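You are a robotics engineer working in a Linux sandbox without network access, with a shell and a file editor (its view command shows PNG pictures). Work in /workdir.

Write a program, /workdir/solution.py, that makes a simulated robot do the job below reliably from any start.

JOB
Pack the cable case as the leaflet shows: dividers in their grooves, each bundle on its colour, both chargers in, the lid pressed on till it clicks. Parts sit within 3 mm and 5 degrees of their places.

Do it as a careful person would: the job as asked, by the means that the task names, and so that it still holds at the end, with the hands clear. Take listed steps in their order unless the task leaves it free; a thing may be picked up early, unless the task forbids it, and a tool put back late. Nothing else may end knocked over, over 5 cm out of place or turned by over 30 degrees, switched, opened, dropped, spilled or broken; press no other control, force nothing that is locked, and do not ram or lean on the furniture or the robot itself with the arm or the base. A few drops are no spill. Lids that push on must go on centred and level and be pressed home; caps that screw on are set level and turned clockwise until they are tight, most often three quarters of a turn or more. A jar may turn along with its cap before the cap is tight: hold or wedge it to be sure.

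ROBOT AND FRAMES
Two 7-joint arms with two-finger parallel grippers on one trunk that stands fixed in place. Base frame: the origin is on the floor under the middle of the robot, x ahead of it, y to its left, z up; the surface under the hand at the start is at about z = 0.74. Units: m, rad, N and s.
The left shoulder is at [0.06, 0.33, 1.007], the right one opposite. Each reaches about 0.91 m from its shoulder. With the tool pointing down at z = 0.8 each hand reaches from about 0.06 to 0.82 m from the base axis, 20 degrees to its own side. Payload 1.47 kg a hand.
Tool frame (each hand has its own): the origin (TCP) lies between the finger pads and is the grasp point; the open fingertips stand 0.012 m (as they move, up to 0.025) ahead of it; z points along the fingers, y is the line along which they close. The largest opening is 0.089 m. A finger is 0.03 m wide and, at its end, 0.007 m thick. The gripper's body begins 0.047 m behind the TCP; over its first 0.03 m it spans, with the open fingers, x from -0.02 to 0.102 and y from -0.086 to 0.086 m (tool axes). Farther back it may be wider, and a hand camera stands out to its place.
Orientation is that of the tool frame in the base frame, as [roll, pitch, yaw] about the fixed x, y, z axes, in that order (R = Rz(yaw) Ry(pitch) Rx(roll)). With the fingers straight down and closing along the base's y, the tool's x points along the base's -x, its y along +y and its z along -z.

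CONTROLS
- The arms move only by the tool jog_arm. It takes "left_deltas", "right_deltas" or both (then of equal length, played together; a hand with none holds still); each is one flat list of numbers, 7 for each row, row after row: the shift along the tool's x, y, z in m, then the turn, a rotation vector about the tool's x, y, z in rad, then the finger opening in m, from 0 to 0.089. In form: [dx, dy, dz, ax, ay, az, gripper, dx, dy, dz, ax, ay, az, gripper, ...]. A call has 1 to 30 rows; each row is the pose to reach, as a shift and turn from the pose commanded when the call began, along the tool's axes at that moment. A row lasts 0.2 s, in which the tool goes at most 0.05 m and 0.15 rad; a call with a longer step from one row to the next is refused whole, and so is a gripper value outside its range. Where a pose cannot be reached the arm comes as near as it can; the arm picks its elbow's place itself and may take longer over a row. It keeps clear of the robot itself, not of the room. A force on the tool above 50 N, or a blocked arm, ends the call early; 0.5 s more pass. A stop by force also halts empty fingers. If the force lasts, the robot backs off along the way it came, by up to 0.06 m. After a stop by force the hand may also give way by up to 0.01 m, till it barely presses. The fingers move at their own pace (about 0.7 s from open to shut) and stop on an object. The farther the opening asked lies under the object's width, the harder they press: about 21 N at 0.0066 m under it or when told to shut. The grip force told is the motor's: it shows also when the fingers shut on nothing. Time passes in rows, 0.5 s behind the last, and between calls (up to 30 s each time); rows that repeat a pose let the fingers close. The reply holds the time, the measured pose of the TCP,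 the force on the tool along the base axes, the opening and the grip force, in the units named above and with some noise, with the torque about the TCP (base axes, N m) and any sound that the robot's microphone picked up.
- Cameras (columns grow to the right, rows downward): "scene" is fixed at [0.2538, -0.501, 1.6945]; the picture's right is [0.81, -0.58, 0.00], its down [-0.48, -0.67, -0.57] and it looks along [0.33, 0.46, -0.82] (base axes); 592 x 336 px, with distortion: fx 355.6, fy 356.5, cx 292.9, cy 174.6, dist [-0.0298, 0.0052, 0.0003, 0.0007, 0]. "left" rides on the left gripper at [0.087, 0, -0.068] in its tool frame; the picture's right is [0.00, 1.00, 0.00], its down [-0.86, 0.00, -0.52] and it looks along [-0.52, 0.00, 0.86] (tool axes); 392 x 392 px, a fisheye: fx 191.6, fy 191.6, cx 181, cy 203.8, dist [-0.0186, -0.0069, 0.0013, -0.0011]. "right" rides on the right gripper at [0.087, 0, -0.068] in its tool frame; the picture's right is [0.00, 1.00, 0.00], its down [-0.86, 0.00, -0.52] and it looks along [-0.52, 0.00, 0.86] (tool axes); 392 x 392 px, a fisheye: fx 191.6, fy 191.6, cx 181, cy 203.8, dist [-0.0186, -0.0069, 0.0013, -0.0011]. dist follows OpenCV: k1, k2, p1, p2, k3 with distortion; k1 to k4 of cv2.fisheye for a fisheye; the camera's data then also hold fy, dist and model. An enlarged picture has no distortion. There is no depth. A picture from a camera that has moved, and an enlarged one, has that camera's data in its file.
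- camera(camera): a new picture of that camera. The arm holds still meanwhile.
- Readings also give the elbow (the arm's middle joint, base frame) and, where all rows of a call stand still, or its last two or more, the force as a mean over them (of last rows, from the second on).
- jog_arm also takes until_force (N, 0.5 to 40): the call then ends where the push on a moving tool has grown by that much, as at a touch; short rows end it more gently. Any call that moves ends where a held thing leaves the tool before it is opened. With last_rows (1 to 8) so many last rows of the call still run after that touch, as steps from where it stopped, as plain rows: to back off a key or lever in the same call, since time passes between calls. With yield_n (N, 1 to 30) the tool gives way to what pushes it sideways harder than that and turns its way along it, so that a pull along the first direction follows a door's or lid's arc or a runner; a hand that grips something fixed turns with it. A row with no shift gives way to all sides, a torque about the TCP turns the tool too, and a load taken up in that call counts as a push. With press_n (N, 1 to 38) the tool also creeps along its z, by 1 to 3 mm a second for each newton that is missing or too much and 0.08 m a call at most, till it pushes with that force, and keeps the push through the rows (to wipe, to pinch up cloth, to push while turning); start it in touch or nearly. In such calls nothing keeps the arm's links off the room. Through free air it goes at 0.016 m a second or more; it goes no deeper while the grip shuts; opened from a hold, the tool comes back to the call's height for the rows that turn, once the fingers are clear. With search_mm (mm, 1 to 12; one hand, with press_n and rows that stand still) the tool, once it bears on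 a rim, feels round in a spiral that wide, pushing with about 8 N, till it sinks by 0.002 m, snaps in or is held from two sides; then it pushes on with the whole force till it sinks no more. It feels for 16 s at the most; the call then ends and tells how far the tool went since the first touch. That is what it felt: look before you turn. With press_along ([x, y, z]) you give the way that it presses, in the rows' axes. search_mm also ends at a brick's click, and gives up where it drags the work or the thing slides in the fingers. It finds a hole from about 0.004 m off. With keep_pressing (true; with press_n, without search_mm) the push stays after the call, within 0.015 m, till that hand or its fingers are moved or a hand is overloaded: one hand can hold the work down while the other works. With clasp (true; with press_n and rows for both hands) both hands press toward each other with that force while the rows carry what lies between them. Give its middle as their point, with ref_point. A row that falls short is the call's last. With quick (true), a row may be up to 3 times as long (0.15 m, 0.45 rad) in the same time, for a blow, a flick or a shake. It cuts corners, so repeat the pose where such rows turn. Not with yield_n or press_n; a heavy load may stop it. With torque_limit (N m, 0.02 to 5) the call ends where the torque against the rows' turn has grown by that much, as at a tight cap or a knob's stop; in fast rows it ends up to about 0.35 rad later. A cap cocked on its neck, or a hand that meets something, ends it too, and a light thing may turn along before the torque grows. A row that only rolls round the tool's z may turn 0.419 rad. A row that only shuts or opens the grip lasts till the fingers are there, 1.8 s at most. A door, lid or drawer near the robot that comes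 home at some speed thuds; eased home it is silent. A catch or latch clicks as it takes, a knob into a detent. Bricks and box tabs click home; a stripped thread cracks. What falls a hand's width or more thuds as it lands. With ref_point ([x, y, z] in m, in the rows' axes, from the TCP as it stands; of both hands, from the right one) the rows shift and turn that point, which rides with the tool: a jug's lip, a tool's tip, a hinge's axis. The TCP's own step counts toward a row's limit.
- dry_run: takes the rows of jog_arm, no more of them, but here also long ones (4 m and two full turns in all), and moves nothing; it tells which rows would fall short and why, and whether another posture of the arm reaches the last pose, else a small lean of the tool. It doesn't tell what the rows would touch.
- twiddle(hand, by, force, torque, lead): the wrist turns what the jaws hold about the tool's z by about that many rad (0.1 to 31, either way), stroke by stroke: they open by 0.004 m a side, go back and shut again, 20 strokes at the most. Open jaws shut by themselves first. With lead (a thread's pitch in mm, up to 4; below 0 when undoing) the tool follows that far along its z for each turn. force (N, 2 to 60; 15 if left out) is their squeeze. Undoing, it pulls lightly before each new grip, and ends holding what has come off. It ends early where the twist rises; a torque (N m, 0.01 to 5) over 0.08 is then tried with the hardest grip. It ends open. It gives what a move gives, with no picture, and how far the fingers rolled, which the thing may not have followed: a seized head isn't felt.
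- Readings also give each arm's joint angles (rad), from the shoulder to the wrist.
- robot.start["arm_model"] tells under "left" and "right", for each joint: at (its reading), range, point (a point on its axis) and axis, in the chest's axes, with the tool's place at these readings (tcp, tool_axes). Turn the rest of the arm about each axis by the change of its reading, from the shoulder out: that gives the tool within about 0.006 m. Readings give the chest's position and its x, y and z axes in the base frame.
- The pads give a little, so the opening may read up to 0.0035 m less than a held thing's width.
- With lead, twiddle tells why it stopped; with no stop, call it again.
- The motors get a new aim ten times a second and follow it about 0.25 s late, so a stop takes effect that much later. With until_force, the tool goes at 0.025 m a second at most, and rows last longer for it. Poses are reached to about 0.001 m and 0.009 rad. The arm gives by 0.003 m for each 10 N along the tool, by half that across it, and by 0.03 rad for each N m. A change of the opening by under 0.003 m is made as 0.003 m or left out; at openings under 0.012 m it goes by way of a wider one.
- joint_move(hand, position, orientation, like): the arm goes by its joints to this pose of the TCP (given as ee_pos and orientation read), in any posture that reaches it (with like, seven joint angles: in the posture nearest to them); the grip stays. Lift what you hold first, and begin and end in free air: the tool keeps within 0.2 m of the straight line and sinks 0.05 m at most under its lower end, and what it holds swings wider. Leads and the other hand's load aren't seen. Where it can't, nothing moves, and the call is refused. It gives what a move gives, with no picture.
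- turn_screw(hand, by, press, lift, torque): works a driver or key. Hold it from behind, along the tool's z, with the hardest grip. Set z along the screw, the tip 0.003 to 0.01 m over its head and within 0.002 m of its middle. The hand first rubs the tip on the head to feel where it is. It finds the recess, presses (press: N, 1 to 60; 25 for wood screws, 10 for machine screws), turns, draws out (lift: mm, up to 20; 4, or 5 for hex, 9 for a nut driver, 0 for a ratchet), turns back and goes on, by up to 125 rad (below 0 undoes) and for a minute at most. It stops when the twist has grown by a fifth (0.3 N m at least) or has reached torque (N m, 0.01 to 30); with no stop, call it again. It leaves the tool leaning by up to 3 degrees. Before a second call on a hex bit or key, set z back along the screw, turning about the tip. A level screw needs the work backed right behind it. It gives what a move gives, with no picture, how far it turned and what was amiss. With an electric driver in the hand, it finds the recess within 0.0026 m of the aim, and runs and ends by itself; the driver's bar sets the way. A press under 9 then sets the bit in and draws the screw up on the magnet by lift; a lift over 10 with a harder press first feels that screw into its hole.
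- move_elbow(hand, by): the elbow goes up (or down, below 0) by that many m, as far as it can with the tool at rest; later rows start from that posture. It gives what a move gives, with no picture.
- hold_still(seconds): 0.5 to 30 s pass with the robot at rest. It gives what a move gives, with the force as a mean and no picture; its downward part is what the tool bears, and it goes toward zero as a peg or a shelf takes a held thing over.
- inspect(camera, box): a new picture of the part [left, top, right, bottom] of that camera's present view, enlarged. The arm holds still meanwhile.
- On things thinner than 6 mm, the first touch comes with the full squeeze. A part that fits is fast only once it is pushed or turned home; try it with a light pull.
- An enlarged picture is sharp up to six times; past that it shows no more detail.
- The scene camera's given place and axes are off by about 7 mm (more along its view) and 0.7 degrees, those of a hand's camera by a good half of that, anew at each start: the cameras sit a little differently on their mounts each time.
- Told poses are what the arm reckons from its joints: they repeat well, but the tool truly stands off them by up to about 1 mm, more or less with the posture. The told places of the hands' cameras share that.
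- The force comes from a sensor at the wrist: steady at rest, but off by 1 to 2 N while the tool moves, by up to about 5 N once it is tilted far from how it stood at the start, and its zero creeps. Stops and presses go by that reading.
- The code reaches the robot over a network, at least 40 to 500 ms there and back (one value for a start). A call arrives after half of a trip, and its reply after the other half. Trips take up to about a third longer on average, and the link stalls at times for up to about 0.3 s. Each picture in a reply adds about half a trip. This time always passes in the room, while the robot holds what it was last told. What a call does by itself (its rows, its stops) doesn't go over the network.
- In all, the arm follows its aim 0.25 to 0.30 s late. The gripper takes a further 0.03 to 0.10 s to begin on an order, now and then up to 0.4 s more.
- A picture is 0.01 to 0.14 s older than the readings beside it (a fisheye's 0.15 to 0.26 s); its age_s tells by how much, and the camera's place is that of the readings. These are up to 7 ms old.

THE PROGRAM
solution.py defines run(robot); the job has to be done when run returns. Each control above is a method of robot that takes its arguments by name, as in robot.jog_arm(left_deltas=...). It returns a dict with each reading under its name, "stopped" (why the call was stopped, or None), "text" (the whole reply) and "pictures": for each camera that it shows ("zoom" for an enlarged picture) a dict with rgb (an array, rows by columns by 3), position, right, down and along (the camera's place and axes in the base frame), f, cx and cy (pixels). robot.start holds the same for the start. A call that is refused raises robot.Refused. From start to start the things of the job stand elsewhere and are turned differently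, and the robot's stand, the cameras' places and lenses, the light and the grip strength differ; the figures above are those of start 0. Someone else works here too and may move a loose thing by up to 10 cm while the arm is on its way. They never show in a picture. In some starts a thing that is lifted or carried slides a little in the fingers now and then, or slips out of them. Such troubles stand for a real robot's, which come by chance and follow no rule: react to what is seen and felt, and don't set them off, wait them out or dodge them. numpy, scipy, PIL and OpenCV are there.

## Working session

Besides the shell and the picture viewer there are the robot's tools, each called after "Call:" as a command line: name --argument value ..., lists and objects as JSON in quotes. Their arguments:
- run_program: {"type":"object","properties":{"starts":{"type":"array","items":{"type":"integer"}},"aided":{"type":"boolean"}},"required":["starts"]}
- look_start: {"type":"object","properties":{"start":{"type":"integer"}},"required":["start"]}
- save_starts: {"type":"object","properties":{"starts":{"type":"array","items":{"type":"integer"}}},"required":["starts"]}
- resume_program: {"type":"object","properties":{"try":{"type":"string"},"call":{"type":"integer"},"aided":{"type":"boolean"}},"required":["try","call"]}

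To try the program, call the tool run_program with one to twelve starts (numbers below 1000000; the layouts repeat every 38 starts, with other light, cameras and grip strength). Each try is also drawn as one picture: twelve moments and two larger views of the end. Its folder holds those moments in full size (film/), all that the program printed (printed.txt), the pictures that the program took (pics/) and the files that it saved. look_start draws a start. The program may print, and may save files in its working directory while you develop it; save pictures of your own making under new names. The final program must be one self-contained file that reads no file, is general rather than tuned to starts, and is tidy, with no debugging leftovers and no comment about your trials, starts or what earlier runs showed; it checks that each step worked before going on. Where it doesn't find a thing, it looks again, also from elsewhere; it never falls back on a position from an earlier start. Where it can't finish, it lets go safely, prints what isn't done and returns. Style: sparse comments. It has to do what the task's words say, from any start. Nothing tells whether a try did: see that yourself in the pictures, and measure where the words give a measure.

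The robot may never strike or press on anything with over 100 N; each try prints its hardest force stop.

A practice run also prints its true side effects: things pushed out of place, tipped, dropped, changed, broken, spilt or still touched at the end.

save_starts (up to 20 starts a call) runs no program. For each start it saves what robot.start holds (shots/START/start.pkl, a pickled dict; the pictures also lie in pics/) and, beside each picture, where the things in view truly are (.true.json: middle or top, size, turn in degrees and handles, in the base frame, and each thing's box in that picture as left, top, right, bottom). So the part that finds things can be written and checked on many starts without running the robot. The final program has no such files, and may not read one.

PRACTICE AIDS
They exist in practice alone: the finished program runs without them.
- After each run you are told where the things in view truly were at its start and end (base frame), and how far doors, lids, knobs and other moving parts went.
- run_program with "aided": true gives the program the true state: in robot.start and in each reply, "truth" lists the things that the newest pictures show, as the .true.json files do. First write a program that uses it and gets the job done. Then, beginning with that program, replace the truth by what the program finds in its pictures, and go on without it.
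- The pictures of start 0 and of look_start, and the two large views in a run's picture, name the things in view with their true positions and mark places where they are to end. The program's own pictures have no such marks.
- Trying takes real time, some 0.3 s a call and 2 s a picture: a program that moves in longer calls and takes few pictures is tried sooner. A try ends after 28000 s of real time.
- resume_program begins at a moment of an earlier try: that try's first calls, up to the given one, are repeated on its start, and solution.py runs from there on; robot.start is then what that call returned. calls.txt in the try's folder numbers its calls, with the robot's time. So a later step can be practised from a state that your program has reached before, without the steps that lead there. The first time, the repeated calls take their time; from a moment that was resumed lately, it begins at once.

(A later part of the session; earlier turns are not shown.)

```bash
cd /workdir; cat src/q_pack.py src/z_run.py
```

```text
# The job.

HELD = (3 * MM, 0.5 * MM, 1.5 * MM, 0.004, 0.03, 0.01)
FACES = Jaws(0.016, 0.0015, 0.0045)
EDGES, EDGES_ASKEW = Jaws(0.042, 0.026, 0.034), Jaws(0.042, 0.0015, 0.034, slack=0.011)
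PLUG, WAIST, COIL = Jaws(0.021, 0.0095, 0.013), Jaws(0.038, 0.015, 0.033), Jaws(0.048, 0.015, 0.036)
SIDES, SIDES_ASKEW = Jaws(0.046, 0.034, 0.038), Jaws(0.052, 0.034, 0.043)
HANDLE, HANDLE_ASKEW = Jaws(0.034, 0.014, 0.018), Jaws(0.046, 0.014, 0.023, slack=0.025)


class Packer(Bench):
    """The steps of the leaflet."""

    def set_divider(self, groove):
        seat = shift(0, GROOVES[groove], FLOOR)
        if self.retrying:
            self.find_case(self.nearest(place_of(self.case))[0])
        if not (self.retrying and self.is_seated(raised(seat, DIVIDER_TOP))):
            self.insert_divider(self.take_divider(seat))
            if not self.is_seated(raised(seat, DIVIDER_TOP)):
                raise Setback("the divider is not down in its grooves")
        self.outline, self.cross_walls = case_outline(range(groove, 4)), np.r_[CROSS_WALLS, GROOVES[groove:]]

    def examine_divider(self, box):
        with suppress(OutOfReach):
            divider = measure_divider(self.stereo(place_of(box), 0.1, box[:3, 1]), box, self.beside)
            if divider is not None and not is_wall(inv(self.case) @ divider, self.cross_walls, 6 * MM):
                return divider
        return None

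    def loose_dividers(self):
        """Yields the dividers that lie on the case, then those that stand on the board, then the others."""
        for chart in self.survey((0.05, -0.275), 34 * MM, MM):
            blobs = list(divider_blobs(chart, self.beside(chart)))
            if self.is_over_case(chart.pose, 0):
                yield from (self.examine_divider(box) for box, _, _ in blobs if self.is_over_case(box, 0.025)
                            and not is_wall(inv(self.case) @ box, 0.95 * self.cross_walls, 16 * MM))
            else:
                blobs = [blob for blob in blobs if not self.is_over_case(blob[0], 0.008)]
                yield from (pose for pose in standing_dividers(chart, blobs) if (inv(self.origin) @ pose)[0, 3] > -0.07)
                yield from (self.examine_divider(box) for box, _, _ in blobs)

    def take_divider(self, seat):
        def sight(arm, pose):
            return sight_divider(arm.look(apply(pose, (0.03, 0, DIVIDER_TOP)), 0.06), pose, 10 * MM)

        for divider in self.loose_dividers():
            if divider is None:
                continue
            if tilt_of(divider) > 40 * DEG:
                return self.pick_up_divider(divider, seat)
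            if grasp := self.plan(Grasp(divider @ end, hold, seat @ way, FACES)
                                  for hold in pinches(shift(-0.004, 0, 0.013), (0,), (15, 22, 8, 30, 0))
                                  for end in HALF_TURNS for way in HALF_TURNS):
                self.take(grasp, sight)
                return grasp
        raise Setback("no divider was found")

    def pick_up_divider(self, divider, seat):
        """Lays a fallen divider across the charger bay, where one hand can take it deep by its edges and hold
        it out to the other."""
        def by_edges(x, yaw, lean=0, roll=0):
            return pinch(shift(x * MM, 0, -0.01), yaw, lean * DEG, roll * DEG, DIVIDER_TOP)

        plate = divider @ inv(upright_of(divider))
        flatter = turn(x=np.clip(roll_of(plate), -20 * DEG, 20 * DEG) - roll_of(plate))
        spots = sorted(range(-60, 61, 10), key=lambda x: self.clutter(plate @ by_edges(x, 0), EDGES.gap) + abs(x) / 500)
        holds = [flatter @ by_edges(*how) for how in itertools.product(spots, (0, np.pi), (0, 10), (0, 5, -5))]
        shelf = self.case @ level((0, -0.103, RIM + 1.7 * MM), np.pi / 2)
        shelf = self.set_aside(plate, holds, EDGES_ASKEW, (shelf @ way for way in HALF_TURNS))
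        places = [*itertools.islice(self.free_places(), 4), self.origin @ level((-0.15, 0, -8 * MM), np.pi / 2)]
        if (divider := self.examine_divider(shelf)) is not None and tilt_of(divider) > 85 * DEG:
            plate = divider @ inv(upright_of(divider))
            ends = [plate @ end for end in HALF_TURNS if not self.meets_case(plate @ end @ by_edges(-48, np.pi), 0.04)]
            pairs = ((Grasp(end @ upright, inv(upright) @ by_edges(-48, np.pi), inv(self.case) @ end @ upright, EDGES),
                      Grasp(place, pinch(shift(0.006, 0, 0.013), 0, 15 * DEG), seat @ way, FACES))
                     for place, end, upright, way in itertools.product(places, ends, UPRIGHTS, HALF_TURNS))
            if grasp := self.turn_over(pairs):
                return grasp
        raise Setback("the fallen divider could not be stood up")

    def insert_divider(self, grasp):
        """Puts the end under the camera into its groove, swings the other end in and lowers both."""
        arm, slope, depth = grasp.arm, 4.5 * DEG, 5.5 * MM

        def pose(sunk, tilt, along, side=0.0, swing=0.0):
            corner = self.case @ grasp.seat @ shift(DIVIDER_END + along, side, RIM - FLOOR - sunk)
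            return corner @ turn(z=-swing / (2 * DIVIDER_END)) @ turn(y=tilt) @ shift(-DIVIDER_END) @ grasp.hold

        self.hover(arm, inv(self.case) @ pose(-0.012, slope, 0))
        view = arm.look(apply(grasp.carried, (0.045, 0, DIVIDER_TOP)), 0.04)
        if (seen := sight_divider(view, grasp.carried, 8 * MM)) is None:
            raise Setback("the divider was not seen in the fingers")
        seen = fit([view], seen, divider_outline, (0.2 * MM, MM, 0, 0.002, 0, 0.01), np.array([1.5, 1, 0.8]) * MM)[0]
        grasp.hold, unloaded = inv(seen) @ arm.tool, arm.support
        side = self.probe(arm, lambda side: [pose(sunk, slope, -1.2 * MM, side) for sunk in (-3 * MM, depth)],
                          np.array([0, 0.5, -0.5, 0.1, 1, -1, -0.2, 1.5, -1.5]) * MM)
        tilt = 3.3 * DEG
        for attempt, swing in enumerate(np.array([0, 0.9, -0.9, 1.8, -1.8, 0.9, -0.9, 2.7, -2.7]) * MM):
            along = min(0.2 + 0.25 * attempt, 1.2) * MM
            arm.follow([pose(depth, tilt, along, side, swing)])
            if arm.support < unloaded + 2 and arm.feel(pose(depth, 0, along, side, swing), force=2.5):
                if arm.support < unloaded + 1.2:
                    break
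            tilt = tilt_of(arm.aim @ inv(grasp.hold)) + (arm.support - unloaded - 2.5) * 0.15 * DEG
        else:
            raise Setback("the divider did not find its second groove")
        floor = raised(arm.aim, depth - (RIM - FLOOR))
        arm.feel(raised(floor, 4 * MM), force=6, pace=2.5 * MM)
        arm.feel(raised(floor, -3 * MM), force=6)
        self.release(0.014)
        arm.rise(0.046)

    def lay_bundle(self, colour):
        if self.retrying:
            self.find_case(self.nearest(place_of(self.case))[0])
        if not self.retrying or self.examine_lane(colour) is None:
            self.lower_bundle(self.take_bundle(colour), colour)
        self.centre_bundle(colour)

    def examine_lane(self, colour):
        seat, views = shift(0, LANES[colour], FLOOR), []
        middle = apply(seat, (-0.003, 0, 0.018))
        self.use(arm := self.nearest(apply(self.case, middle))[0])
        arm.gap = 0.0
        above = inv(self.case) @ arm.vantage(apply(self.case, middle), 0.15, 11 * DEG)
        self.hover(arm, shift(y=0.033) @ above)
        views.append(arm.look(apply(self.case, middle), 0.066))
        arm.move(self.case @ shift(y=-0.033) @ above)
        views.append(arm.look(apply(self.case, middle), 0.066))
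        return bundle_in_lane(views, self.case @ seat, colour)

    def examine_bundle(self, colour, centre):
        """A last grip that met the plug's flat sides tells that the bundle lies on its side."""
        return measure_bundle(self.stereo(centre, 0.08), colour, centre, self.off_limits, 5 * MM < self.width < 9 * MM)

    def take_bundle(self, colour):
        seat, tip = shift(0, LANES[colour], FLOOR), TIPS[colour]

        def by_plug(bundle):
            """Only the fingers' lower corners take the plug, so that they fit into the lane."""
            for lean in np.array([30, 25, 35, 20, 40]) * DEG:
                corner = tip[0] - 0.7 * MM + 0.02 * (lean - 30 * DEG)
                hold = pinch(shift(corner + 0.015 * np.cos(lean), 0.85 * tip[1], tip[2] - 5.9 * MM), 0, lean)
                yield Grasp(bundle, hold, seat, PLUG)

        def sight(arm, pose):
            points = apply(pose, [tip, FAR[colour], (0, 0, 0.014)])
            view = arm.look(points[2], 0.072)
            if (trace := trace_bundle(view, colour, points[2], self.off_limits)) is None:
                return None
            seen = bundle_pose(colour, at_height(view, trace[0], points[0, 2]), at_height(view, trace[2], points[1, 2]), pose)
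            return seen if distance(seen, pose) < 6 * MM else None

        def confirm(arm, pose):
            centre = apply(pose, (0, 0, 0.014))
            chart = Chart(arm.look(centre, 0.072), shift(*centre), 0.1, 0.1, 0.7 * MM)
            return first(pose for _, box in bundle_blobs(chart, colour, self.off_limits(chart))
                         if distance(box, chart.pose) < 0.011 and abs(box[:3, 0] @ pose[:3, 0]) > 0.97)

        bundle = first(self.examine_bundle(colour, place_of(box))
                       for chart in self.survey((0.08, 0.31), 16 * MM, 1.3 * MM)
                       for _, box in bundle_blobs(chart, colour, self.off_limits(chart)))
        for _ in range(4):
            if bundle is None:
                raise Setback(f"the {COLOURS[colour]} bundle was not found")
            if tilt_of(bundle) < 45 * DEG and (grasp := self.plan(by_plug(bundle))):
                self.take(grasp, sight)
                return grasp
            places = list(itertools.islice((place for place in self.free_places() if self.plan(by_plug(place))), 6))
            topside = shift(z=0.014) @ turn(x=-roll_of(bundle)) @ shift(z=-0.014)
            pairs = ((Grasp(bundle, topside @ pinch(shift(giving, 0, 0.006), np.pi * (giving < 0), 0, 0, 0.03),
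                            inv(self.case) @ spot @ inv(topside), COIL),
                      Grasp(place, pinch(shift(taking, 0, 0.006), np.pi * (taking < 0), 0, 0, 0.03),
                            inv(self.case) @ place, COIL))
                     for giving, taking in ((0.036, -0.022), (-0.024, 0.034)) for spot in places[:2] for place in places)
            if tilt_of(bundle) > 45 * DEG and (grasp := self.turn_over(pairs, confirm)):
                self.put_down(place := grasp.thing)
            else:
                holds = [topside @ hold for x in (0.0055, 0.034, -0.024)
                         for hold in pinches(shift(x, 0, 0.007), (0, np.pi), (0, 10, 20, 30), ROLLS)]
                place = self.set_aside(bundle, holds, WAIST, (place @ inv(topside) for place in places), confirm)
            bundle = self.examine_bundle(colour, apply(place, (0, 0, 0.014)))
        raise Setback("the bundle does not come to lie well")

    def lower_bundle(self, grasp, colour):
        arm, tip = grasp.arm, TIPS[colour]
        beside = np.clip(LANES[colour] + 0.092 * np.sign(arm.shoulder[1]), -0.15, 0.22)
        arm.carry(self.case @ shift(0, beside, RIM + 0.014) @ grasp.hold)
        carried = grasp.carried
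        view = arm.look(apply(carried, (0, 0, 0.015)), 0.068)
        chart = Chart(view, carried @ shift(z=0.015), 0.08, 0.04, 0.7 * MM)
        blob, _ = next(bundle_blobs(chart, colour, ~chart.within(carried, 0.075, 0.032)), (None, None))
        if blob is None:
            raise Setback("the bundle was not seen in the fingers")
        seen = bundle_pose(colour, apply(carried, tip), chart.middle(blob & (chart.x > 2 * MM)))
        note('bundle', change_of(inv(carried) @ seen)[[0, 1, 5]] * 1000)
        hold = inv(seen) @ arm.tool
        corner, back = apply(hold, [(-0.015, 0, 0.025), (-0.015, 0, 0.008)])
        squeeze = corner[1] - np.clip(corner[1], -0.8 * MM, 0.8 * MM)
        goal = (grasp.seat @ shift(0.015 + np.clip(-0.063 - back[0], 0, 2 * MM), 0, 0.5 * MM)
                @ turn(z=squeeze / 0.063) @ shift(-0.015) @ hold)
        self.hover(arm, raised(goal, 0.046))
        self.probe(arm, lambda offset: [self.case @ shift(*offset, z) @ goal for z in (0.036, 0.009)],
                   np.array([(0, 0), (0.8, 0), (0.5, 0.8), (0.5, -0.8), (1.6, 0)]) * MM)
        arm.feel(raised(arm.aim, -0.009), force=6)
        self.release(arm.opening + 2.6 * MM)
        arm.rise(0.016, pace=4 * MM)
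        arm.gap = 0.03
        arm.rise(0.03)

    def centre_bundle(self, colour):
        """Looks at a bundle in its lane and, where it is rolled or off its place, corrects that with the fingertips."""
        seat = shift(0, LANES[colour], FLOOR)
        for leeway in np.array([1.8, 1.8, 2, 2, 2.2, 2.4, 2.6]) * MM:
            if (error := self.examine_lane(colour)) is None:
                raise Setback("the bundle is not in its lane")
            middle, yaw, roll = apply(error, (0, 0, 0.015)) * (1, 1, 0), yaw_of(error), roll_of(error)
            loop = apply(error, FAR[colour])
            note('lane', colour, np.r_[middle[:2] * 1000, yaw / DEG, roll / DEG].round(1))
            if abs(roll) > 7 * DEG:
                spot = shift(loop[0] + 0.013, np.clip(loop[1] + 0.009 * np.sign(roll), -0.007, 0.007),
                             STRANDS[colour, int(roll < 0)])
                arm, _ = self.poke(pinches(seat @ spot, (0,), (20, 30)), 4, beyond=0.6 * MM)
            elif norm(middle) > leeway or abs(yaw) > 3.8 * DEG:
                spot = shift(loop[0] - 0.007, np.clip(loop[1], -3 * MM, 3 * MM), 0.023)
                arm, _ = self.poke(pinches(seat @ spot, (0, np.pi), (0, 8)), 3, gap=0.01)
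                home = self.case @ seat @ turn(z=-yaw) @ shift(*-middle) @ inv(self.case @ seat)
                arm.drag(home @ arm.aim, 4)
            else:
                return
            arm.rise(0.035)
        raise Setback("the bundle does not stay on its place")

    def seat_charger(self, pocket):
        seat = shift(0, BAY, FLOOR) @ HALF_TURNS[pocket] @ shift(-0.0393)
        if self.retrying:
            self.find_case(self.nearest(place_of(self.case))[0])
        if not (self.retrying and self.is_seated(raised(seat, CHARGER_TOP))):
            self.lower_charger(self.take_charger(seat))
            if not self.is_seated(raised(seat, CHARGER_TOP)):
                raise Setback("the charger is not down in its pocket")
        self.seated = [apply(seat, CHARGER + 3 * MM * np.sign(CHARGER))]

    def take_charger(self, seat):
        def holds(leans, rolls=(0,), x=0.001):
            return pinches(shift(x, 0, 0.012), (0, np.pi), leans, rolls, 0.036)

        def plan(charger, leans=(0, 10, 20)):
            return self.plan(Grasp(charger, hold, seat, SIDES) for hold in holds(leans))

        def examine(centre):
            return measure_charger(self.stereo(centre, 0.06), centre, self.off_limits)

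        def sight(arm, pose):
            view = arm.look(apply(pose, (0, 0, 0.012)), 0.05)
            return refine(view, pose, charger_outline, 7 * MM, (3 * MM, 3 * MM, MM, 0.03, 0.03, 0.05), 0.6)

        charger = first(examine(place_of(box)) for chart in self.survey((0.05, -0.275), 16 * MM, 1.5 * MM)
                        for box in charger_blobs(chart, self.off_limits(chart)))
        for _ in range(3):
            if charger is None:
                raise Setback("no charger was found")
            if grasp := plan(charger):
                self.take(grasp, sight)
                return grasp
            askew = [hold for x in (0.001, 0.016, -0.014) for hold in holds((0, 10, 20, 30), ROLLS, x)]
            places = (place for place in self.free_places() if plan(place, (0,)))
            charger = examine(apply(self.set_aside(charger, askew, SIDES_ASKEW, places, sight), (0, 0, 0.016)))
        raise Setback("the charger does not come to lie well")

    def lower_charger(self, grasp):
        arm = grasp.arm
        self.hover(arm, raised(grasp.seat @ grasp.hold, 0.04))
        view = arm.look(apply(grasp.carried, (0, 0, 0.012)), 0.045)
        seen = refine(view, grasp.carried, charger_outline, 2 * MM, HELD, 0.5)
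        if seen is None:
            raise Setback("the charger was not seen in the fingers")
        grasp.hold = inv(seen) @ arm.tool
        goal = self.case @ grasp.seat @ grasp.hold
        arm.move(raised(goal, 0.036))
        arm.feel(raised(goal, 0.021), pace=3 * MM)
        offsets = np.array([(0, 0), (0, 0.6), (0, -0.6), (0.8, 0), (-0.8, 0), (0.8, 1), (-0.8, -1), (0.8, -1), (-0.8, 1)])
        self.probe(arm, lambda offset: [shift(*offset, z) @ goal for z in (0.02, 3 * MM)], offsets * MM)
        arm.feel(raised(arm.aim, -7 * MM), force=4)
        width = arm.opening
        for slack in (1.7, 2.0, 2.3):
            arm.grip(0.0)
            arm.grip(width + slack * MM)
            if arm.squeeze < 1.5:
                break
        self.grasp = None
        arm.rise(0.016, pace=3 * MM)
        arm.gap = 0.046
        arm.rise(0.03)

    def take_lid(self):
        seat, handle = shift(z=RIM) @ turn(z=np.pi / 2), shift(z=LID_TOP + 2 * MM)

        def plan(lid, leans=(10, 0, 20, 30)):
            ways = [way for way in HALF_TURNS if lid[:3, 0] @ (self.case @ seat @ way)[:3, 0] > -0.1]
            return self.plan(Grasp(lid @ end, hold, seat @ way @ end, HANDLE)
                             for hold in pinches(handle, (0,), leans) for end in HALF_TURNS for way in ways)

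        def sight(arm, pose):
            view = arm.look()
            seen = refine(view, raised(pose, arm.height - pose[2, 3]), lid_outline, 10 * MM, LYING, 0.5)
            return seen if seen is not None and fit([view], seen, lid_ends, (0,) * 6, [1.5 * MM])[2] > 0.25 else None

        def set_aside(lid, sight=None):
            way = np.sign(lid[:3, 0] @ self.case[:3, 1])
            places = [self.origin @ shift(0.166, y) @ turn(z=way * np.pi / 2) for y in (0, 0.11, -0.11, 0.16, -0.16)]
            holds = pinches(handle, (0, np.pi), (10, 0, 20, 30, 40), ROLLS)
            return self.set_aside(lid, holds, HANDLE_ASKEW, (place for place in places if plan(place, (10, 20))), sight)

        lost, self.lost = self.lost, None
        if lost is not None and apply(inv(self.case), place_of(lost))[0] < 0.148:
            set_aside(level((*lost[:2, 3], self.case[2, 3] + 0.014), yaw_of(lost)))
        for _ in range(2):
            lid = first(lid for chart in self.survey((0.15, 0), LID_TOP, 2 * MM)
                        for lid in lid_blobs(chart, self.off_limits(chart) | over_case(chart, self.case)))
            if lid is None:
                raise Setback("the lid was not found")
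            if grasp := plan(lid):
                self.take(grasp, sight)
                return grasp
            set_aside(lid, sight)
        raise Setback("the lid does not come to lie well")

    def fit_lid(self):
        """Hooks the lid over one corner of the case, lays it down and presses. Returns whether it clicked."""
        grasp = self.take_lid()
        arm = grasp.arm
        arm.move(raised(grasp.tool, 0.012))
        seen = refine(arm.look(), grasp.carried, lid_outline, 2 * MM, (3 * MM, MM, MM, 0.05, 0.01, 0.01), 0.45)
        if seen is None:
            raise Setback("the lid was not seen in the fingers")
        grasp.hold = inv(seen) @ arm.tool

        def pose(sunk, tilt, gap):
            corner = grasp.seat @ shift(*LID_HALF + gap, -sunk)
            return corner @ turn(-3 * DEG * tilt, 1.2 * DEG * tilt) @ shift(*-LID_HALF) @ grasp.hold

        self.hover(arm, pose(-0.025, 0, 0))
        depth = 4.5 * MM
        self.probe(arm, lambda gap: [self.case @ pose(sunk, 1, gap) for sunk in (-4 * MM, depth)], (2.5 * MM, 4 * MM))
        self.probe(arm, lambda gap: [self.case @ pose(depth, tilt, gap) for tilt in (1, 0)],
                   np.array([-1.2, -2, -3]) * MM, force=4)
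        top = arm.aim
        for travel in (0.012, 0.02, 0.028):
            arm.feel(raised(top, -travel), force=35, pace=2 * MM)
            if clicked := arm.heard_click():
                break
        arm.follow([arm.tool])
        self.release(HANDLE.gap)
        arm.rise(0.06)
        return clicked

    def press_lid(self):
        for y in (0.06, -0.06, 0.12, -0.12):
            arm, _ = self.poke(touches(shift(0, y, RIM + 4 * MM)), 36, beyond=0.012)
            clicked = arm.heard_click()
            arm.rise(0.07)
            if clicked:
                return
        raise Setback("the lid did not click")

    def review(self):
        """Where something has fallen, it may have shifted the bundles."""
        self.seated = []
        if self.lost is not None:
            for colour in range(5):
                self.persist(self.centre_bundle, colour)
        self.lost = None

    def pack_dividers(self):
        for groove in reversed(range(4)):
            self.persist(self.set_divider, groove)
        self.outline, self.lost = case_outline(range(4), patches=False), None

    def pack_bundles(self):
        for colour in reversed(range(5)):
            self.persist(self.lay_bundle, colour)
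        self.review()

    def pack_chargers(self):
        for pocket in range(2):
            self.persist(self.seat_charger, pocket)
        self.review()

    def close_lid(self):
        if not self.persist(self.fit_lid):
            self.persist(self.press_lid, tries=2)

    def pack(self):
        steps = {"finding the case": self.prepare, "the dividers": self.pack_dividers, "the bundles": self.pack_bundles,
                 "the chargers": self.pack_chargers, "the lid": self.close_lid}
        for done, action in enumerate(steps.values()):
            try:
                action()
            except (Setback, self.robot.Refused) as trouble:
                print(f"Not done: {', '.join(list(steps)[done:])} ({trouble}).")
                break
        for arm in self.arms:
            with suppress(Setback, self.robot.Refused):
                arm.travel(arm.home)


def run(robot):
    Packer(robot).pack()
```

```bash
cd /workdir; cat src/a_core.py
```

```text
"""Packs the cable case: dividers, cable bundles, chargers, lid."""

import itertools
from contextlib import suppress
from dataclasses import dataclass, replace

import cv2
import numpy as np
from scipy.ndimage import binary_fill_holes, gaussian_filter1d
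from scipy.spatial.transform import Rotation
from scipy.stats import theilslopes

cv2.setNumThreads(1)

MM = 0.001
DEG = np.pi / 180
TABLE = 0.74
CRUISE, CARRY = TABLE + 0.125, TABLE + 0.104
LYING = (3 * MM, 3 * MM, 0.5 * MM, 0.001, 0.001, 0.03)
inv = np.linalg.inv
norm = np.linalg.norm


class Setback(Exception):
    """A step did not work; it may be tried again."""


class Blocked(Setback):
    """The fingers could not take a thing at the place they tried."""


class OutOfReach(Setback):
    """No arm can get to a place."""


# Poses are 4 x 4 matrices.


def shift(x=0.0, y=0.0, z=0.0):
    pose = np.eye(4)
    pose[:3, 3] = x, y, z
    return pose


def turn(x=0.0, y=0.0, z=0.0):
    pose = np.eye(4)
    pose[:3, :3] = cv2.Rodrigues(np.array([x, y, z], float))[0]
    return pose


def frame(origin, axes):
    pose = shift(*origin)
    pose[:3, :3] = Rotation.from_matrix(np.transpose(axes)).as_matrix()
    return pose


def step(change):
    return shift(*change[:3]) @ turn(*change[3:])


def change_of(pose):
    return np.r_[pose[:3, 3], Rotation.from_matrix(pose[:3, :3]).as_rotvec()]


def apply(pose, points):
    return np.asarray(points, float) @ pose[:3, :3].T + pose[:3, 3]


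def place_of(pose):
    return pose[:3, 3].copy()


def yaw_of(pose):
    return np.arctan2(pose[1, 0], pose[0, 0])


def roll_of(pose):
    return np.arctan2(pose[2, 1], pose[2, 2])


def distance(pose, other):
    return norm(place_of(pose) - place_of(other))


def tilt_of(pose):
    return np.arccos(np.clip(pose[2, 2], -1, 1))


def level(position, yaw):
    return shift(*position) @ turn(z=yaw)


def raised(pose, height):
    return shift(z=height) @ pose


def aloft(pose, height=CRUISE):
    return raised(pose, max(height - pose[2, 3], 0))


def backed(tool, length):
    """The tool's pose drawn back upwards, within the plane of its pads."""
    way = np.array([0, 0, 1]) - tool[2, 1] * tool[:3, 1]
    return shift(*length * way / norm(way)) @ tool


def twisted(pose, angle):
    return level(place_of(pose), angle) @ shift(*-place_of(pose)) @ pose


def heading(tool):
    return np.arctan2(tool[0, 1], -tool[1, 1])


def wrap(angle):
    return (angle + np.pi) % (2 * np.pi) - np.pi


def corners(low, high):
    return np.array(list(itertools.product(*zip(low, high))), float)


def hand(yaw, lean=0.0, roll=0.0):
    """Fingers down, camera towards yaw; lean swings the fingers towards the camera's side."""
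    return turn(z=yaw) @ turn(x=np.pi + roll) @ turn(y=lean)


def finger_length(opening):
    return 0.025 - 0.013 * (max(opening - 0.008, 0) / 0.081) ** 2.6


def pinch(spot, yaw=0.0, lean=0.0, roll=0.0, width=0.0):
    """The tool's pose with the fingertips over a spot and their lowest corner level with it."""
    return spot @ shift(z=0.015 * abs(np.sin(lean))) @ hand(yaw, lean, roll) @ shift(z=-finger_length(width))


def sighting(start, end):
    """The pose at start whose x points at end and whose y is level."""
    x, y, z = end - start
    return level(start, np.arctan2(y, x)) @ turn(y=-np.arctan2(z, np.hypot(x, y)))


def between(start, end, part):
    change = change_of(inv(start) @ end)
    return start @ step(part * change)


# Pictures.


class View:
    """A picture from a hand's camera, which rides at mount on the tool."""

    def __init__(self, picture, tool, opening, mount):
        self.rgb = cv2.GaussianBlur(picture["rgb"].astype(np.float32), (0, 0), 0.7)
        self.focal = np.array([picture["f"], picture.get("fy", picture["f"])])
        self.centre = np.array([picture["cx"], picture["cy"]]) - 0.5
        self.model, self.dist = picture.get("model"), np.array(picture.get("dist", []), float)
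        self.camera, self.tool, self.opening = tool @ mount, tool, opening

    @property
    def eye(self):
        return self.camera[:3, 3]

    def project(self, points):
        local = (np.asarray(points) - self.eye) @ self.camera[:3, :3]
        side, depth = local[..., :2], local[..., 2:]
        if self.model == "fisheye":
            radius = norm(side, axis=-1, keepdims=True) + 1e-9
            angle = np.arctan2(radius, depth)
            side = side / radius * angle * np.polyval([*self.dist[::-1], 1], np.minimum(angle, 1.3) ** 2)
        else:
            side = side / np.maximum(depth, 1e-3)
        return side * self.focal + self.centre

    def pixel_size(self, point):
        return norm(point - self.eye) / self.focal[0]

    def sees(self, points):
        pixels = self.project(points)
        seen = ((pixels > 2) & (pixels < np.array(self.rgb.shape[1::-1]) - 3)).all(-1)
        if self.model == "fisheye":
            seen &= norm(pixels - self.centre, axis=-1) < 0.98 * self.focal[0]
        if self.tool is None:
            return seen
        eye, local = apply(inv(self.tool), self.eye), apply(inv(self.tool), points)
        half = self.opening / 2
        for x in np.linspace(-0.016, 0.016, 5):
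            part = (eye[0] - x) / np.maximum(eye[0] - local[..., 0], 1e-6)
            y = np.abs(eye[1] + part * (local[..., 1] - eye[1]))
            z = eye[2] + part * (local[..., 2] - eye[2])
            inner = half - MM - np.clip(-0.02 - z, 0, 1) * 1.5
            outer = half + 0.0155 + np.clip(0.006 - z, 0, 1) * 1.1
            finger = (z < finger_length(self.opening) + MM) & (y > inner) & (y < outer)
            seen &= ~((part < 1) & (finger | (z < -0.04)))
        return seen

    def sample(self, pixels):
        pixels = np.ascontiguousarray(pixels, np.float32)
        return cv2.remap(self.rgb, pixels, None, cv2.INTER_LINEAR, borderMode=cv2.BORDER_REPLICATE)


class Chart:
    """A view redrawn on the xy plane of a pose, with rows along x and columns along y."""

    def __init__(self, view, pose, half_x, half_y, pitch):
        self.view, self.pose, self.pitch = view, pose, pitch
        self.x, self.y = np.meshgrid(
            np.arange(-half_x, half_x, pitch), np.arange(-half_y, half_y, pitch), indexing="ij"
        )
        self.points = apply(pose, np.dstack([self.x, self.y, 0 * self.x]))
        self.seen = view.sees(self.points)
        self.rgb = view.sample(view.project(self.points))

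    def clean(self, mask, close=0.0, open_=0.0):
        mask = (mask & self.seen).astype(np.uint8)
        for operation, width in ((cv2.MORPH_CLOSE, close), (cv2.MORPH_OPEN, open_)):
            size = 2 * round(width / self.pitch / 2) + 1
            mask = cv2.morphologyEx(mask, operation, cv2.getStructuringElement(cv2.MORPH_ELLIPSE, (size, size)))
        return mask > 0

    def blobs(self, mask, least_area):
        count, labels, stats, _ = cv2.connectedComponentsWithStats(mask.astype(np.uint8))
        areas = stats[:, cv2.CC_STAT_AREA] * self.pitch**2
        return [labels == k for k in sorted(range(1, count), key=lambda k: -areas[k]) if areas[k] >= least_area]

    def box(self, blob):
        """The smallest box round a blob: its pose (x along the long side), length and width."""
        flat = np.c_[self.x[blob], self.y[blob]].astype(np.float32) / np.float32(MM)
        (x, y), (length, width), angle = cv2.minAreaRect(flat)
        if length < width:
            length, width, angle = width, length, angle + 90
        return self.pose @ level((x * MM, y * MM, 0), angle * DEG), length * MM, width * MM

    def within(self, pose, half_x, half_y):
        local = np.abs(apply(inv(pose), self.points))
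        return (local[..., 0] < half_x) & (local[..., 1] < half_y)

    def covered_by(self, points):
        """The cells in which a convex thing with these corners is seen."""
        flat = apply(inv(self.pose), at_height(self.view, points, self.pose[2, 3]))[:, 1::-1]
        cells = (flat - (self.y[0, 0], self.x[0, 0])) / self.pitch
        return cv2.fillConvexPoly(np.zeros(self.x.shape, np.uint8), cv2.convexHull(np.int32(cells.round())), 1) > 0

    def middle(self, mask):
        return self.points[mask].mean(0)

    def average(self, image, x, y, length, width):
        """For each cell, the image's mean over a box whose middle lies (x, y) from it."""
        size = max(1, round(width / self.pitch)) | 1, max(1, round(length / self.pitch)) | 1
        move = np.float32([[1, 0, -y / self.pitch], [0, 1, -x / self.pitch]])
        return cv2.warpAffine(cv2.blur(np.float32(image), size), move, image.shape[::-1], borderMode=cv2.BORDER_REPLICATE)


def at_height(view, points, height):
    """Where the lines of sight through the points pass a height."""
    return view.eye + (points - view.eye) * (height - view.eye[2]) / (points[..., 2:] - view.eye[2])


def crossing(views, points):
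    """Where the lines of sight through the points meet, and by how much they miss each other."""
    sights = [(point - view.eye) / norm(point - view.eye) for view, point in zip(views, points)]
    across = [np.eye(3) - np.outer(sight, sight) for sight in sights]
    point = np.linalg.solve(sum(across), sum(a @ view.eye for a, view in zip(across, views)))
    return point, sum(norm(a @ (point - view.eye)) for a, view in zip(across, views))


# Fitting a thing's edges to pictures. An edge point holds its place, its direction and the
# colour weights whose sum rises towards the left of that direction.


def edge(start, end, weights, spacing=4 * MM):
    start, end = np.array(start, float), np.array(end, float)
    length = norm(end - start)
    count = max(1, round(length / spacing))
    points = start + np.outer((np.arange(count) + 0.5) / count, end - start)
    return np.c_[points, np.tile(np.r_[(end - start) / length, weights], (count, 1))]


def loop(points, weights, spacing=4 * MM):
    return np.vstack([edge(a, b, weights, spacing) for a, b in zip(points, np.roll(points, -1, 0))])


def rectangle(x0, x1, y0, y1, z):
    return np.array([(x0, y0, z), (x1, y0, z), (x1, y1, z), (x0, y1, z)], float)


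def silhouette(view, pose, vertices, weights, spacing):
    pixels = view.project(apply(pose, vertices)).astype(np.float32)
    order = cv2.convexHull(pixels, clockwise=True, returnPoints=False)[:, 0]
    hull = vertices[order]
    sides = [(a, b) for a, b in zip(hull, np.roll(hull, -1, 0)) if norm(b - a) > 0.6 * spacing]
    return np.vstack([edge(a, b, weights, spacing) for a, b in sides])


def edge_pixels(view, pose, edges):
    pixels = view.project(apply(pose, edges[:, :3]))
    along = view.project(apply(pose, edges[:, :3] + MM * edges[:, 3:6])) - pixels
    along /= norm(along, axis=1, keepdims=True) + 1e-9
    return pixels, along, np.c_[along[:, 1], -along[:, 0]]


def match_edges(view, pose, edges, reach):
    """For each edge point: the pixel where the picture shows it, its normal and whether it was found."""
    pixels, along, normal = edge_pixels(view, pose, edges)
    span = max(reach / view.pixel_size(place_of(pose)), 2.0)
    offsets = np.arange(-span - 1.5, span + 1.51, 0.5)
    line = pixels[:, None] + offsets[None, :, None] * normal[:, None]
    colours = np.mean([view.sample(line + t * along[:, None]) for t in (-2, 0, 2)], axis=0)
    slope = 2 * gaussian_filter1d((colours * edges[:, None, 6:]).sum(2), 1.2, axis=1, order=1)
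    slope /= 0.5 * (colours.mean(2) + view.rgb.mean())
    best = 2 + np.argmax((slope * np.exp(-0.5 * (offsets / span) ** 2))[:, 2:-2], axis=1)
    rows = np.arange(len(best))
    best += np.argmax([slope[rows, best + k] for k in (-1, 0, 1)], axis=0) - 1
    before, peak, after = (slope[rows, best + k] for k in (-1, 0, 1))
    found = (peak > 0.015) & (peak >= before) & (peak >= after)
    fraction = np.clip(0.5 * (before - after) / (before - 2 * peak + after - 1e-9), -1, 1)
    return pixels + normal * (offsets[best] + 0.5 * fraction)[:, None], normal, found


def visible_edges(view, pose, outline):
    edges = outline(view, pose)
    return edges[view.sees(apply(pose, edges[:, :3]))]


def slide_to_edges(view, pose, outline, reach, swing, pitch):
    """The shift and yaw, on a grid, at which the outline meets the most contrast."""
    edges = visible_edges(view, pose, outline)
    if len(edges) < 8:
        return pose
    blur = max(0.6 * pitch / view.pixel_size(place_of(pose)), 0.7)
    smooth = cv2.GaussianBlur(np.log(view.rgb + 12), (0, 0), blur)
    lever = norm(edges[:, :2], axis=1).max()
    grid = np.arange(-round(reach / pitch), round(reach / pitch) + 1) * pitch
    shifts = np.array([(x, y, 0) for x in grid for y in grid]) @ pose[:3, :3].T
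    best = -np.inf, pose
    for yaw in np.arange(-round(swing * lever / pitch), round(swing * lever / pitch) + 1) * pitch / lever:
        turned = pose @ turn(z=yaw)
        normal = edge_pixels(view, turned, edges)[2] * blur
        pixels = view.project(apply(turned, edges[:, :3])[None] + shifts[:, None])
        inner, outer = (cv2.remap(smooth, np.float32(pixels + s * normal), None, cv2.INTER_LINEAR,
                                  borderMode=cv2.BORDER_REPLICATE) for s in (1, -1))
        score = np.tanh(4 * ((inner - outer) * edges[:, 6:]).sum(2)).sum(1)
        if score.max() > best[0]:
            best = score.max(), shift(*shifts[score.argmax()]) @ turned
    return best[1]


def fit(views, pose, outline, spread, reaches, mount_spread=None):
    """Refines a pose, and with mount_spread the camera's mount, on the edges in the views.

    spread is the expected error of each of the pose's six freedoms. Returns the pose, the
    mount's correction and the share of the edge points that were met.
    """
    prior = np.r_[spread, mount_spread or ()] + 1e-7
    state = np.zeros(len(prior))
    cameras = [view.camera for view in views]

    def adopt(state):
        mount = step(state[6:]) if mount_spread else np.eye(4)
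        for view, camera in zip(views, cameras):
            view.camera = camera @ mount
        return pose @ step(state[:6]), mount

    def misses(state):
        now = adopt(state)[0]
        return np.concatenate([
            ((view.project(apply(now, points)) - pixels) * normal).sum(1) * view.pixel_size(place_of(now))
            for view, points, pixels, normal in matches
        ])

    for reach in reaches:
        now, matches, total = adopt(state)[0], [], 0
        for view in views:
            edges = visible_edges(view, now, outline)
            total += len(edges)
            if len(edges):
                pixels, normal, found = match_edges(view, now, edges, reach)
                matches.append((view, edges[found, :3], pixels[found], normal[found]))
        if sum(len(match[1]) for match in matches) < 6:
            return (*adopt(0 * state), 0.0)
        miss = misses(state)
        slopes = np.array([(misses(state + d) - miss) / 1e-5 for d in 1e-5 * np.eye(len(state))]).T * prior
        move = np.zeros(len(state))
        for scale in np.geomspace(reach, max(reach / 5, 0.2 * MM), 6):
            weight = 1 / (1 + ((miss + slopes @ move) / scale) ** 2) ** 1.5 / (0.6 * MM) ** 2
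            normal_matrix = slopes.T * weight @ slopes + np.eye(len(state))
            move = -np.linalg.solve(normal_matrix, slopes.T * weight @ miss + state / prior)
        state = state + move * prior
    tolerance = max(0.5 * MM, 0.7 * views[0].pixel_size(place_of(pose)))
    share = (np.abs(misses(state)) < tolerance).sum() / total
    return (*adopt(state), share)


def refine(view, pose, outline, reach, spread, least_share):
    """A thing's pose within reach of a guess, or None."""
    if reach > 3 * MM:
        lever = np.abs(outline(view, pose)[:, :2]).max()
        pose = slide_to_edges(view, pose, outline, reach, min(0.7 * reach / lever, 0.2), max(reach / 7, MM))
    pose, _, share = fit([view], pose, outline, spread, np.array([3, 2, 1.5, 1, 0.8]) * MM)
    return pose if share > least_share else None
```

```bash
cd /workdir; cat src/b_case.py src/d_bundle.py src/e_charger.py src/f_lid.py; sed -n 88,108p src/p_job.py
```

```text
# The case. Its origin is the middle of its underside; y runs from the charger bay to the red lane.

COLOURS = ("purple", "blue", "green", "yellow", "red")
HUES = ((272, 28), (212, 18), (128, 26), (52, 11), (4, 14))
CONTRASTS = np.array([(0.3, -1, 0.7), (-1, 0.1, 0.9), (-0.7, 1, -0.3), (0.55, 0.45, -1), (1, -0.5, -0.5)])
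BLUISH, WHITISH = np.array([(-0.3, 0.1, 1.0), (0.4, 0.2, 0.5)])
FLOOR, RIM = 4 * MM, 36 * MM
LANES = (-57.9 + 46 * np.arange(5)) * MM
GROOVES = (-35.1 + 46 * np.arange(4)) * MM
BAY, CROSS_WALLS = -116.3 * MM, np.array([-152, -81.5, 152]) * MM
PATCH_EDGES = np.vstack([
    loop(rectangle(-58 * MM, 58 * MM, y - 16 * MM, y + 16 * MM, FLOOR), weights, 7 * MM)
    for y, weights in zip(LANES, CONTRASTS)
])
OUTER_EDGES = loop(rectangle(-70, 70, -155, 155, 36) * MM, BLUISH, 5 * MM)
INNER_EDGES = np.vstack([
    loop(rectangle(-64, 64, y0, y1, 36)[::-1] * MM, BLUISH, 5 * MM) for y0, y1 in ((-149, -83.6), (-79.5, 149))
])


def colour_mask(rgb, colour):
    hue, saturation, value = cv2.split(cv2.cvtColor(rgb / 255, cv2.COLOR_RGB2HSV))
    middle, width = HUES[colour]
    least = (0.2, 0.36, 0.38, 0.5, 0.4)[colour]
    return (np.abs((hue - middle + 180) % 360 - 180) < width) & (saturation > least) & (value > 0.07)


def whiteness(rgb):
    return np.maximum(2 * rgb.min(-1) - rgb.max(-1), 0)


def case_outline(grooves=(), patches=True):
    """The edges of the case with dividers in these grooves."""
    def outline(view, pose):
        eye = apply(inv(pose), view.eye)
        facing = np.cross(INNER_EDGES[:, 3:6], eye - INNER_EDGES[:, :3])[:, 2] < -8 * MM
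        edges = [OUTER_EDGES, INNER_EDGES[facing]]
        for y in GROOVES[list(grooves)]:
            far = np.sign(y - eye[1])
            edges.append(edge(*[(x * far, y + 1.9 * MM * far, RIM) for x in (0.06, -0.06)], WHITISH, 5 * MM))
        if patches:
            floor = PATCH_EDGES[:, :3]
            mouth = floor + (eye - floor) * (RIM - FLOOR) / (eye[2] - FLOOR)
            clear = (np.abs(mouth[:, 0]) < 62 * MM) & (mouth[:, 1] > -78 * MM) & (mouth[:, 1] < 147 * MM)
            for y in GROOVES[list(grooves)]:
                clear &= (floor[:, 1] - y) * (mouth[:, 1] - y) > 3.5 * MM * np.abs(floor[:, 1] - y)
            edges.append(PATCH_EDGES[clear])
        return np.vstack(edges)

    return outline


def spot_case(view, height):
    """The case's rough pose from its row of five colours, or None."""
    chart = Chart(view, shift(0.55, 0, height + FLOOR), 0.4, 0.65, 4 * MM)
    maps = [cv2.blur(np.float32(colour_mask(chart.rgb, k) & chart.seen), (5, 5)) for k in range(5)]
    best = 0, None
    for yaw in np.arange(0, 360, 4) * DEG:
        score = 0
        for share, y in zip(maps, LANES):
            total = 0
            for x in (-0.044, -0.015, 0.015, 0.044):
                rows, columns, _ = apply(turn(z=yaw), (x, y, 0)) / chart.pitch
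                total = total + cv2.warpAffine(share, np.float32([[1, 0, -columns], [0, 1, -rows]]), share.shape[::-1])
            score = score + np.sqrt(total / 4) / 5
        if score.max() > best[0]:
            x, y, _ = chart.points[score >= score.max() - 1e-3].mean(0)
            best = score.max(), level((x, y, height), yaw)
    return best[1] if best[0] > 0.62 else None


def lanes_agree(view, pose):
    votes = []
    for colour, y in enumerate(LANES):
        points = apply(pose, [(x, y + side, 0.018) for x in np.linspace(-0.04, 0.04, 9) for side in (-0.007, 0.007)])
        points = points[view.sees(points)]
        if len(points) > 8:
            votes.append(np.argmax(CONTRASTS @ view.sample(view.project(points)[None])[0].mean(0)) == colour)
    return 2 * sum(votes) >= len(votes)


def fit_case(view, pose, outline, reach):
    """The case's pose near a guess, or None."""
    found = refine(view, pose, outline, reach, LYING, 0.4)
    if found is None or not lanes_agree(view, found):
        return None
    return level((*found[:2, 3], pose[2, 3]), yaw_of(found))


def over_case(chart, case):
    """The cells of a chart in which the case is seen."""
    return np.any([
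        (np.abs(apply(inv(case), at_height(chart.view, chart.points, case[2, 3] + z))[..., :2]) < (0.072, 0.157)).all(-1)
        for z in (RIM, RIM / 2, 0)
    ], axis=0)


# A bundle. Its origin is the middle of its underside; the small plug lies on top at the -x end.
# By colour: the middles of the plug's tip and of the far loop, the middle and width of that loop's
# outline, and the heights of its two sides.

TIPS = np.array([(-52.5, side, 23.4) for side in (-2.9, 0.0, 2.5, 1.9, -2.1)]) * MM
FAR = np.array([(29, side, 15) for side in (-1.1, 0.2, 1.2, 0.4, -0.3)]) * MM
LOOPS = np.array([(-1.4, 24), (1.4, 26), (1.7, 28), (0.5, 26), (-0.4, 25)]) * MM
STRANDS = np.array([(22.3, 17.1), (22.5, 17.5), (18.0, 21.1), (21.8, 20.6), (23.4, 20.2)]) * MM


def bundle_blobs(chart, colour, ignore):
    """The bundle-sized patches of a colour, each with its box."""
    chroma = np.ptp(chart.rgb, axis=2) * (colour_mask(chart.rgb, colour) & chart.seen & ~ignore)
    mask = chroma > 0.45 * np.sort(chroma, axis=None)[-round(200e-6 / chart.pitch**2)]
    for blob in chart.blobs(chart.clean(chart.clean(mask, 3 * MM, 1.3 * MM), 16 * MM), 900e-6):
        blob = binary_fill_holes(blob)
        pose, length, width = chart.box(blob)
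        if 75 * MM < length < 135 * MM and 18 * MM < width < 52 * MM:
            yield blob, pose


def find_tip(view, pose, colour, reach_x, reach_y):
    """The plug's metal tip near a pose whose x points into the plug: its middle and its contrast."""
    chart = Chart(view, pose, reach_x + 12 * MM, reach_y + 12 * MM, 0.33 * MM)
    white = np.log(whiteness(chart.rgb) + 25)
    white[~chart.seen] = np.percentile(white, 10)
    inside = chart.average(white, 0, 0, 4.5 * MM, 5.5 * MM)
    around = np.max([chart.average(white, *np.array(box) * MM)
                     for box in ((0, 7.5, 5, 2), (0, -7.5, 5, 2), (-7.5, 0, 2, 6), (7.5, 0, 3, 6))], axis=0)
    body = chart.average(colour_mask(chart.rgb, colour) & chart.seen, 9 * MM, 0, 6 * MM, 7 * MM)
    score = (inside - around) * np.minimum(2 * body, 1) * chart.within(pose, reach_x, reach_y)
    best = np.unravel_index(score.argmax(), score.shape)
    if score[best] < 0.15:
        return None, 0.0
    near = chart.within(shift(*chart.points[best] - place_of(pose)) @ pose, 6 * MM, 6.5 * MM)
    return chart.middle(near & (white > 0.5 * (inside + around)[best])), score[best]


def trace_bundle(view, colour, centre, ignore):
    """A bundle near a point as one view shows it: its plug's tip and the middles of its two loops."""
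    chart = Chart(view, shift(*centre), 0.1, 0.1, 0.7 * MM)
    for blob, box in sorted(bundle_blobs(chart, colour, ignore(chart)), key=lambda pair: distance(pair[1], chart.pose)):
        ends = [box, box @ turn(z=np.pi)]
        tips = [find_tip(view, end @ shift(-0.056, 0, 0.006), colour, 12 * MM, 16 * MM) for end in ends]
        end, (tip, _) = max(zip(ends, tips), key=lambda pair: pair[1][1])
        if tip is not None:
            loops = [chart.middle(blob & chart.within(end @ shift(x), half, 0.03))
                     for x, half in ((-0.02, 0.022), (0.05, 0.048))]
            return tip, *loops
    return None


def bundle_pose(colour, tip, loop, guess=np.eye(4)):
    """The pose of a bundle with its plug's tip and its far loop at these places, and the roll of the guess."""
    return sighting(tip, loop) @ inv(sighting(*apply(guess, [TIPS[colour], FAR[colour]]))) @ guess


def measure_bundle(views, colour, centre, ignore, on_side=False):
    """A bundle's pose from two views of a point near it, or None. Its roll is told in quarter turns."""
    traces = [trace_bundle(view, colour, centre, ignore) for view in views]
    if any(trace is None for trace in traces):
        return None
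    (tip, miss), (near, _), (far, _) = (crossing(views, points) for points in zip(*traces))
    if miss > 2.5 * MM or abs(norm(far - tip) - 0.083) > 0.009:
        return None
    axis = level((near + far) / 2, np.arctan2(*(far - near)[1::-1]))
    _, side, rise = apply(inv(axis), tip) - (0, 0, near[2] - far[2])
    if not on_side and rise > -2 * MM and abs(side) < max(rise, 0) + 6 * MM:
        return bundle_pose(colour, tip, far)
    return bundle_pose(colour, tip, far, turn(x=np.pi if -rise > abs(side) else -np.sign(side) * np.pi / 2))


def loop_offset(view, pose, width):
    """How far to the left of a pose the middle between a loop's outer edges lies."""
    chart = Chart(view, pose, 5 * MM, 22 * MM, 0.25 * MM)
    slope = gaussian_filter1d(np.ptp(chart.rgb, axis=2).mean(0), 3, order=1)
    half = round(width / 2 / chart.pitch)
    return chart.y[0, np.argmax((np.roll(slope, half) - np.roll(slope, -half)) * (np.abs(chart.y[0]) < 7.5 * MM))]


def strand_rise(views, pose):
    """The height over a pose at which two views of a piece of cable agree best."""
    def likeness(rise):
        one, other = (np.log(Chart(view, raised(pose, rise), 0.014, 0.007, 0.4 * MM).rgb.sum(2) + 30) for view in views)
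        one, other = (image - cv2.GaussianBlur(image, (0, 0), 6) for image in (one, other))
        return (one * other).sum() / (norm(one) * norm(other))

    return max(np.linspace(-6, 6, 41) * MM, key=likeness)


def bundle_roll(views, pose, colour):
    """How far a bundle near a pose is rolled and raised, from two views across it."""
    left, right = (strand_rise(views, pose @ shift(0.028, FAR[colour, 1] + side, height))
                   for side, height in zip((0.009, -0.009), STRANDS[colour]))
    return np.arctan((left - right) / 0.024), (left + right) / 2


def bundle_in_lane(views, seat, colour):
    """A bundle's pose in the frame of its seat, from two views across the lane, or None."""
    tips = [find_tip(view, seat @ shift(*TIPS[colour]), colour, 11 * MM, 11 * MM)[0] for view in views]
    if any(tip is None for tip in tips):
        return None
    x, tip_side, _ = apply(inv(seat), np.mean(tips, 0)) - TIPS[colour]
    side, width = LOOPS[colour]
    far_side = np.mean([loop_offset(view, seat @ shift(x + 0.032, side, 0.019), width) for view in views])
    roll, rise = bundle_roll(views, seat @ shift(x, far_side), colour)
    yaw = (far_side - tip_side - 0.006 * roll) / 0.0845
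    return level((x, far_side - 0.032 * yaw + 0.002 * roll, 0.015), yaw) @ turn(x=roll) @ shift(z=-0.015) if abs(rise) < 4 * MM else None


# A charger. Its origin is the middle of its body's underside; the prongs point along x.

CHARGER_TOP = 23 * MM
CHARGER = np.vstack([
    corners(-half, half) + (0, 0, 11.5 * MM)
    for half in np.array([(21, 15.5, 9), (18.5, 18, 8.5), (18.5, 15, 11.5)]) * MM
])


def charger_outline(view, pose):
    return silhouette(view, pose, CHARGER, BLUISH, 2.5 * MM)


def charger_blobs(chart, ignore):
    white = cv2.medianBlur(whiteness(chart.rgb), 3) * (chart.seen & ~ignore)
    mask = white > 0.6 * np.sort(white, axis=None)[-round(500e-6 / chart.pitch**2)]
    for blob in chart.blobs(chart.clean(mask, 3 * MM, 12 * MM), 700e-6):
        pose, length, width = chart.box(blob)
        if 30 * MM < length < 62 * MM and 24 * MM < width < 56 * MM:
            yield pose


def prong_contrast(view, pose):
    chart = Chart(view, pose @ shift(0.031, 0, 0.013), 4 * MM, 14 * MM, 0.25 * MM)
    profile = chart.rgb.mean(0)
    ridge = np.minimum(*(norm(profile - np.roll(profile, side, 0), axis=1) for side in (-10, 10)))
    ridge = np.minimum(ridge, np.roll(ridge, -51))[np.abs(chart.y[0] + 6.35 * MM) < 3.5 * MM]
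    return ridge.max() / view.rgb.mean()


def measure_charger(views, centre, ignore):
    """A charger's pose from two views of a point near it, or None."""
    boxes = []
    for view in views:
        chart = Chart(view, shift(*centre), 0.07, 0.07, MM)
        blobs = charger_blobs(chart, ignore(chart))
        boxes.append(min(blobs, key=lambda box: norm(place_of(box) - centre), default=None))
        if boxes[-1] is None:
            return None
    x, y, z = crossing(views, [place_of(box) for box in boxes])[0]
    guesses = [level((x, y, np.clip(z - centre[2], -0.01, 0.01) + centre[2] - 0.016), yaw_of(boxes[0]) + k * np.pi / 2)
               for k in range(2)]
    spread, reaches = (4 * MM, 4 * MM, 5 * MM, 0.15, 0.15, 0.15), np.array([5, 4, 3, 2, 1.5, 1, 0.8]) * MM
    pose, _, share = max((fit(views, guess, charger_outline, spread, reaches) for guess in guesses), key=lambda r: r[2])
    ends = [pose, pose @ turn(z=np.pi)]
    contrasts = [sum(prong_contrast(view, end) for view in views) for end in ends]
    return ends[np.argmax(contrasts)] if share > 0.55 and max(contrasts) > 2 * min(contrasts) else None


# The lid. Its origin is the middle of its lower edge; its handle runs along x.

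LID_HALF, LID_TOP = np.array([158.5, 73.5]) * MM, 11.5 * MM
LID = corners((*-LID_HALF, 0), (*LID_HALF, LID_TOP))


def lid_outline(view, pose):
    return silhouette(view, pose, LID, BLUISH, 5 * MM)


def lid_ends(view, pose):
    edges = lid_outline(view, pose)
    return edges[np.abs(edges[:, 4]) > 0.7]


def lid_blobs(chart, ignore):
    """The poses of the lid-sized grey patches of a chart, the best fitting first."""
    rgb, found = cv2.blur(chart.rgb, (5, 5)), []
    greyness = whiteness(rgb) / (rgb.max(2) + 1)
    for least in np.arange(0.4, 0.9, 0.025):
        for blob in chart.blobs(chart.clean((greyness > least) & ~ignore, 0, 40 * MM), 0.02):
            pose, length, width = chart.box(blob)
            if (misfit := norm((length, width) - 2 * LID_HALF)) < 0.06:
                found.append((misfit, pose @ shift(z=-LID_TOP)))
    for _, pose in sorted(found, key=lambda pair: pair[0])[:3]:
        pose = slide_to_edges(chart.view, pose, lid_outline, 0.045, 0.1, 4.5 * MM)
        if (pose := refine(chart.view, pose, lid_outline, 7 * MM, LYING, 0.35)) is not None:
            yield pose

    def inspect(self, point, away, radius=None, steps=((0, 0, 0),), arm=None):
        """The arm that looked at a point from above, and its view after each of the steps to the side."""
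        for arm, lean in itertools.product([arm] if arm else self.nearest(point), (11, 21, 31, 41, 51, 1, -9)):
            poses = [shift(*side) @ arm.vantage(point, away, lean * DEG) for side in steps]
            if arm.reaches(*poses):
                self.use(arm)
                arm.gap, views = 0.0, []
                for pose in poses:
                    arm.travel(pose)
                    views.append(arm.look(point, radius) if radius else arm.look())
                return arm, views
        raise OutOfReach("a place could not be looked at")

    def is_over_case(self, pose, margin):
        return (np.abs(place_of(inv(self.case) @ pose)[:2]) < (0.07 + margin, 0.155 + margin)).all()

    def meets_case(self, tool, gap):
        """Whether open fingers would stand in one of the case's walls."""
        finger = np.mgrid[-15:16:5, 0:14:6.5, -14:23:12].reshape(3, -1).T * MM + (0, gap / 2, 0)
        x, y, z = apply(inv(self.case) @ tool, np.vstack([finger, finger * (1, -1, 1)])).T
```

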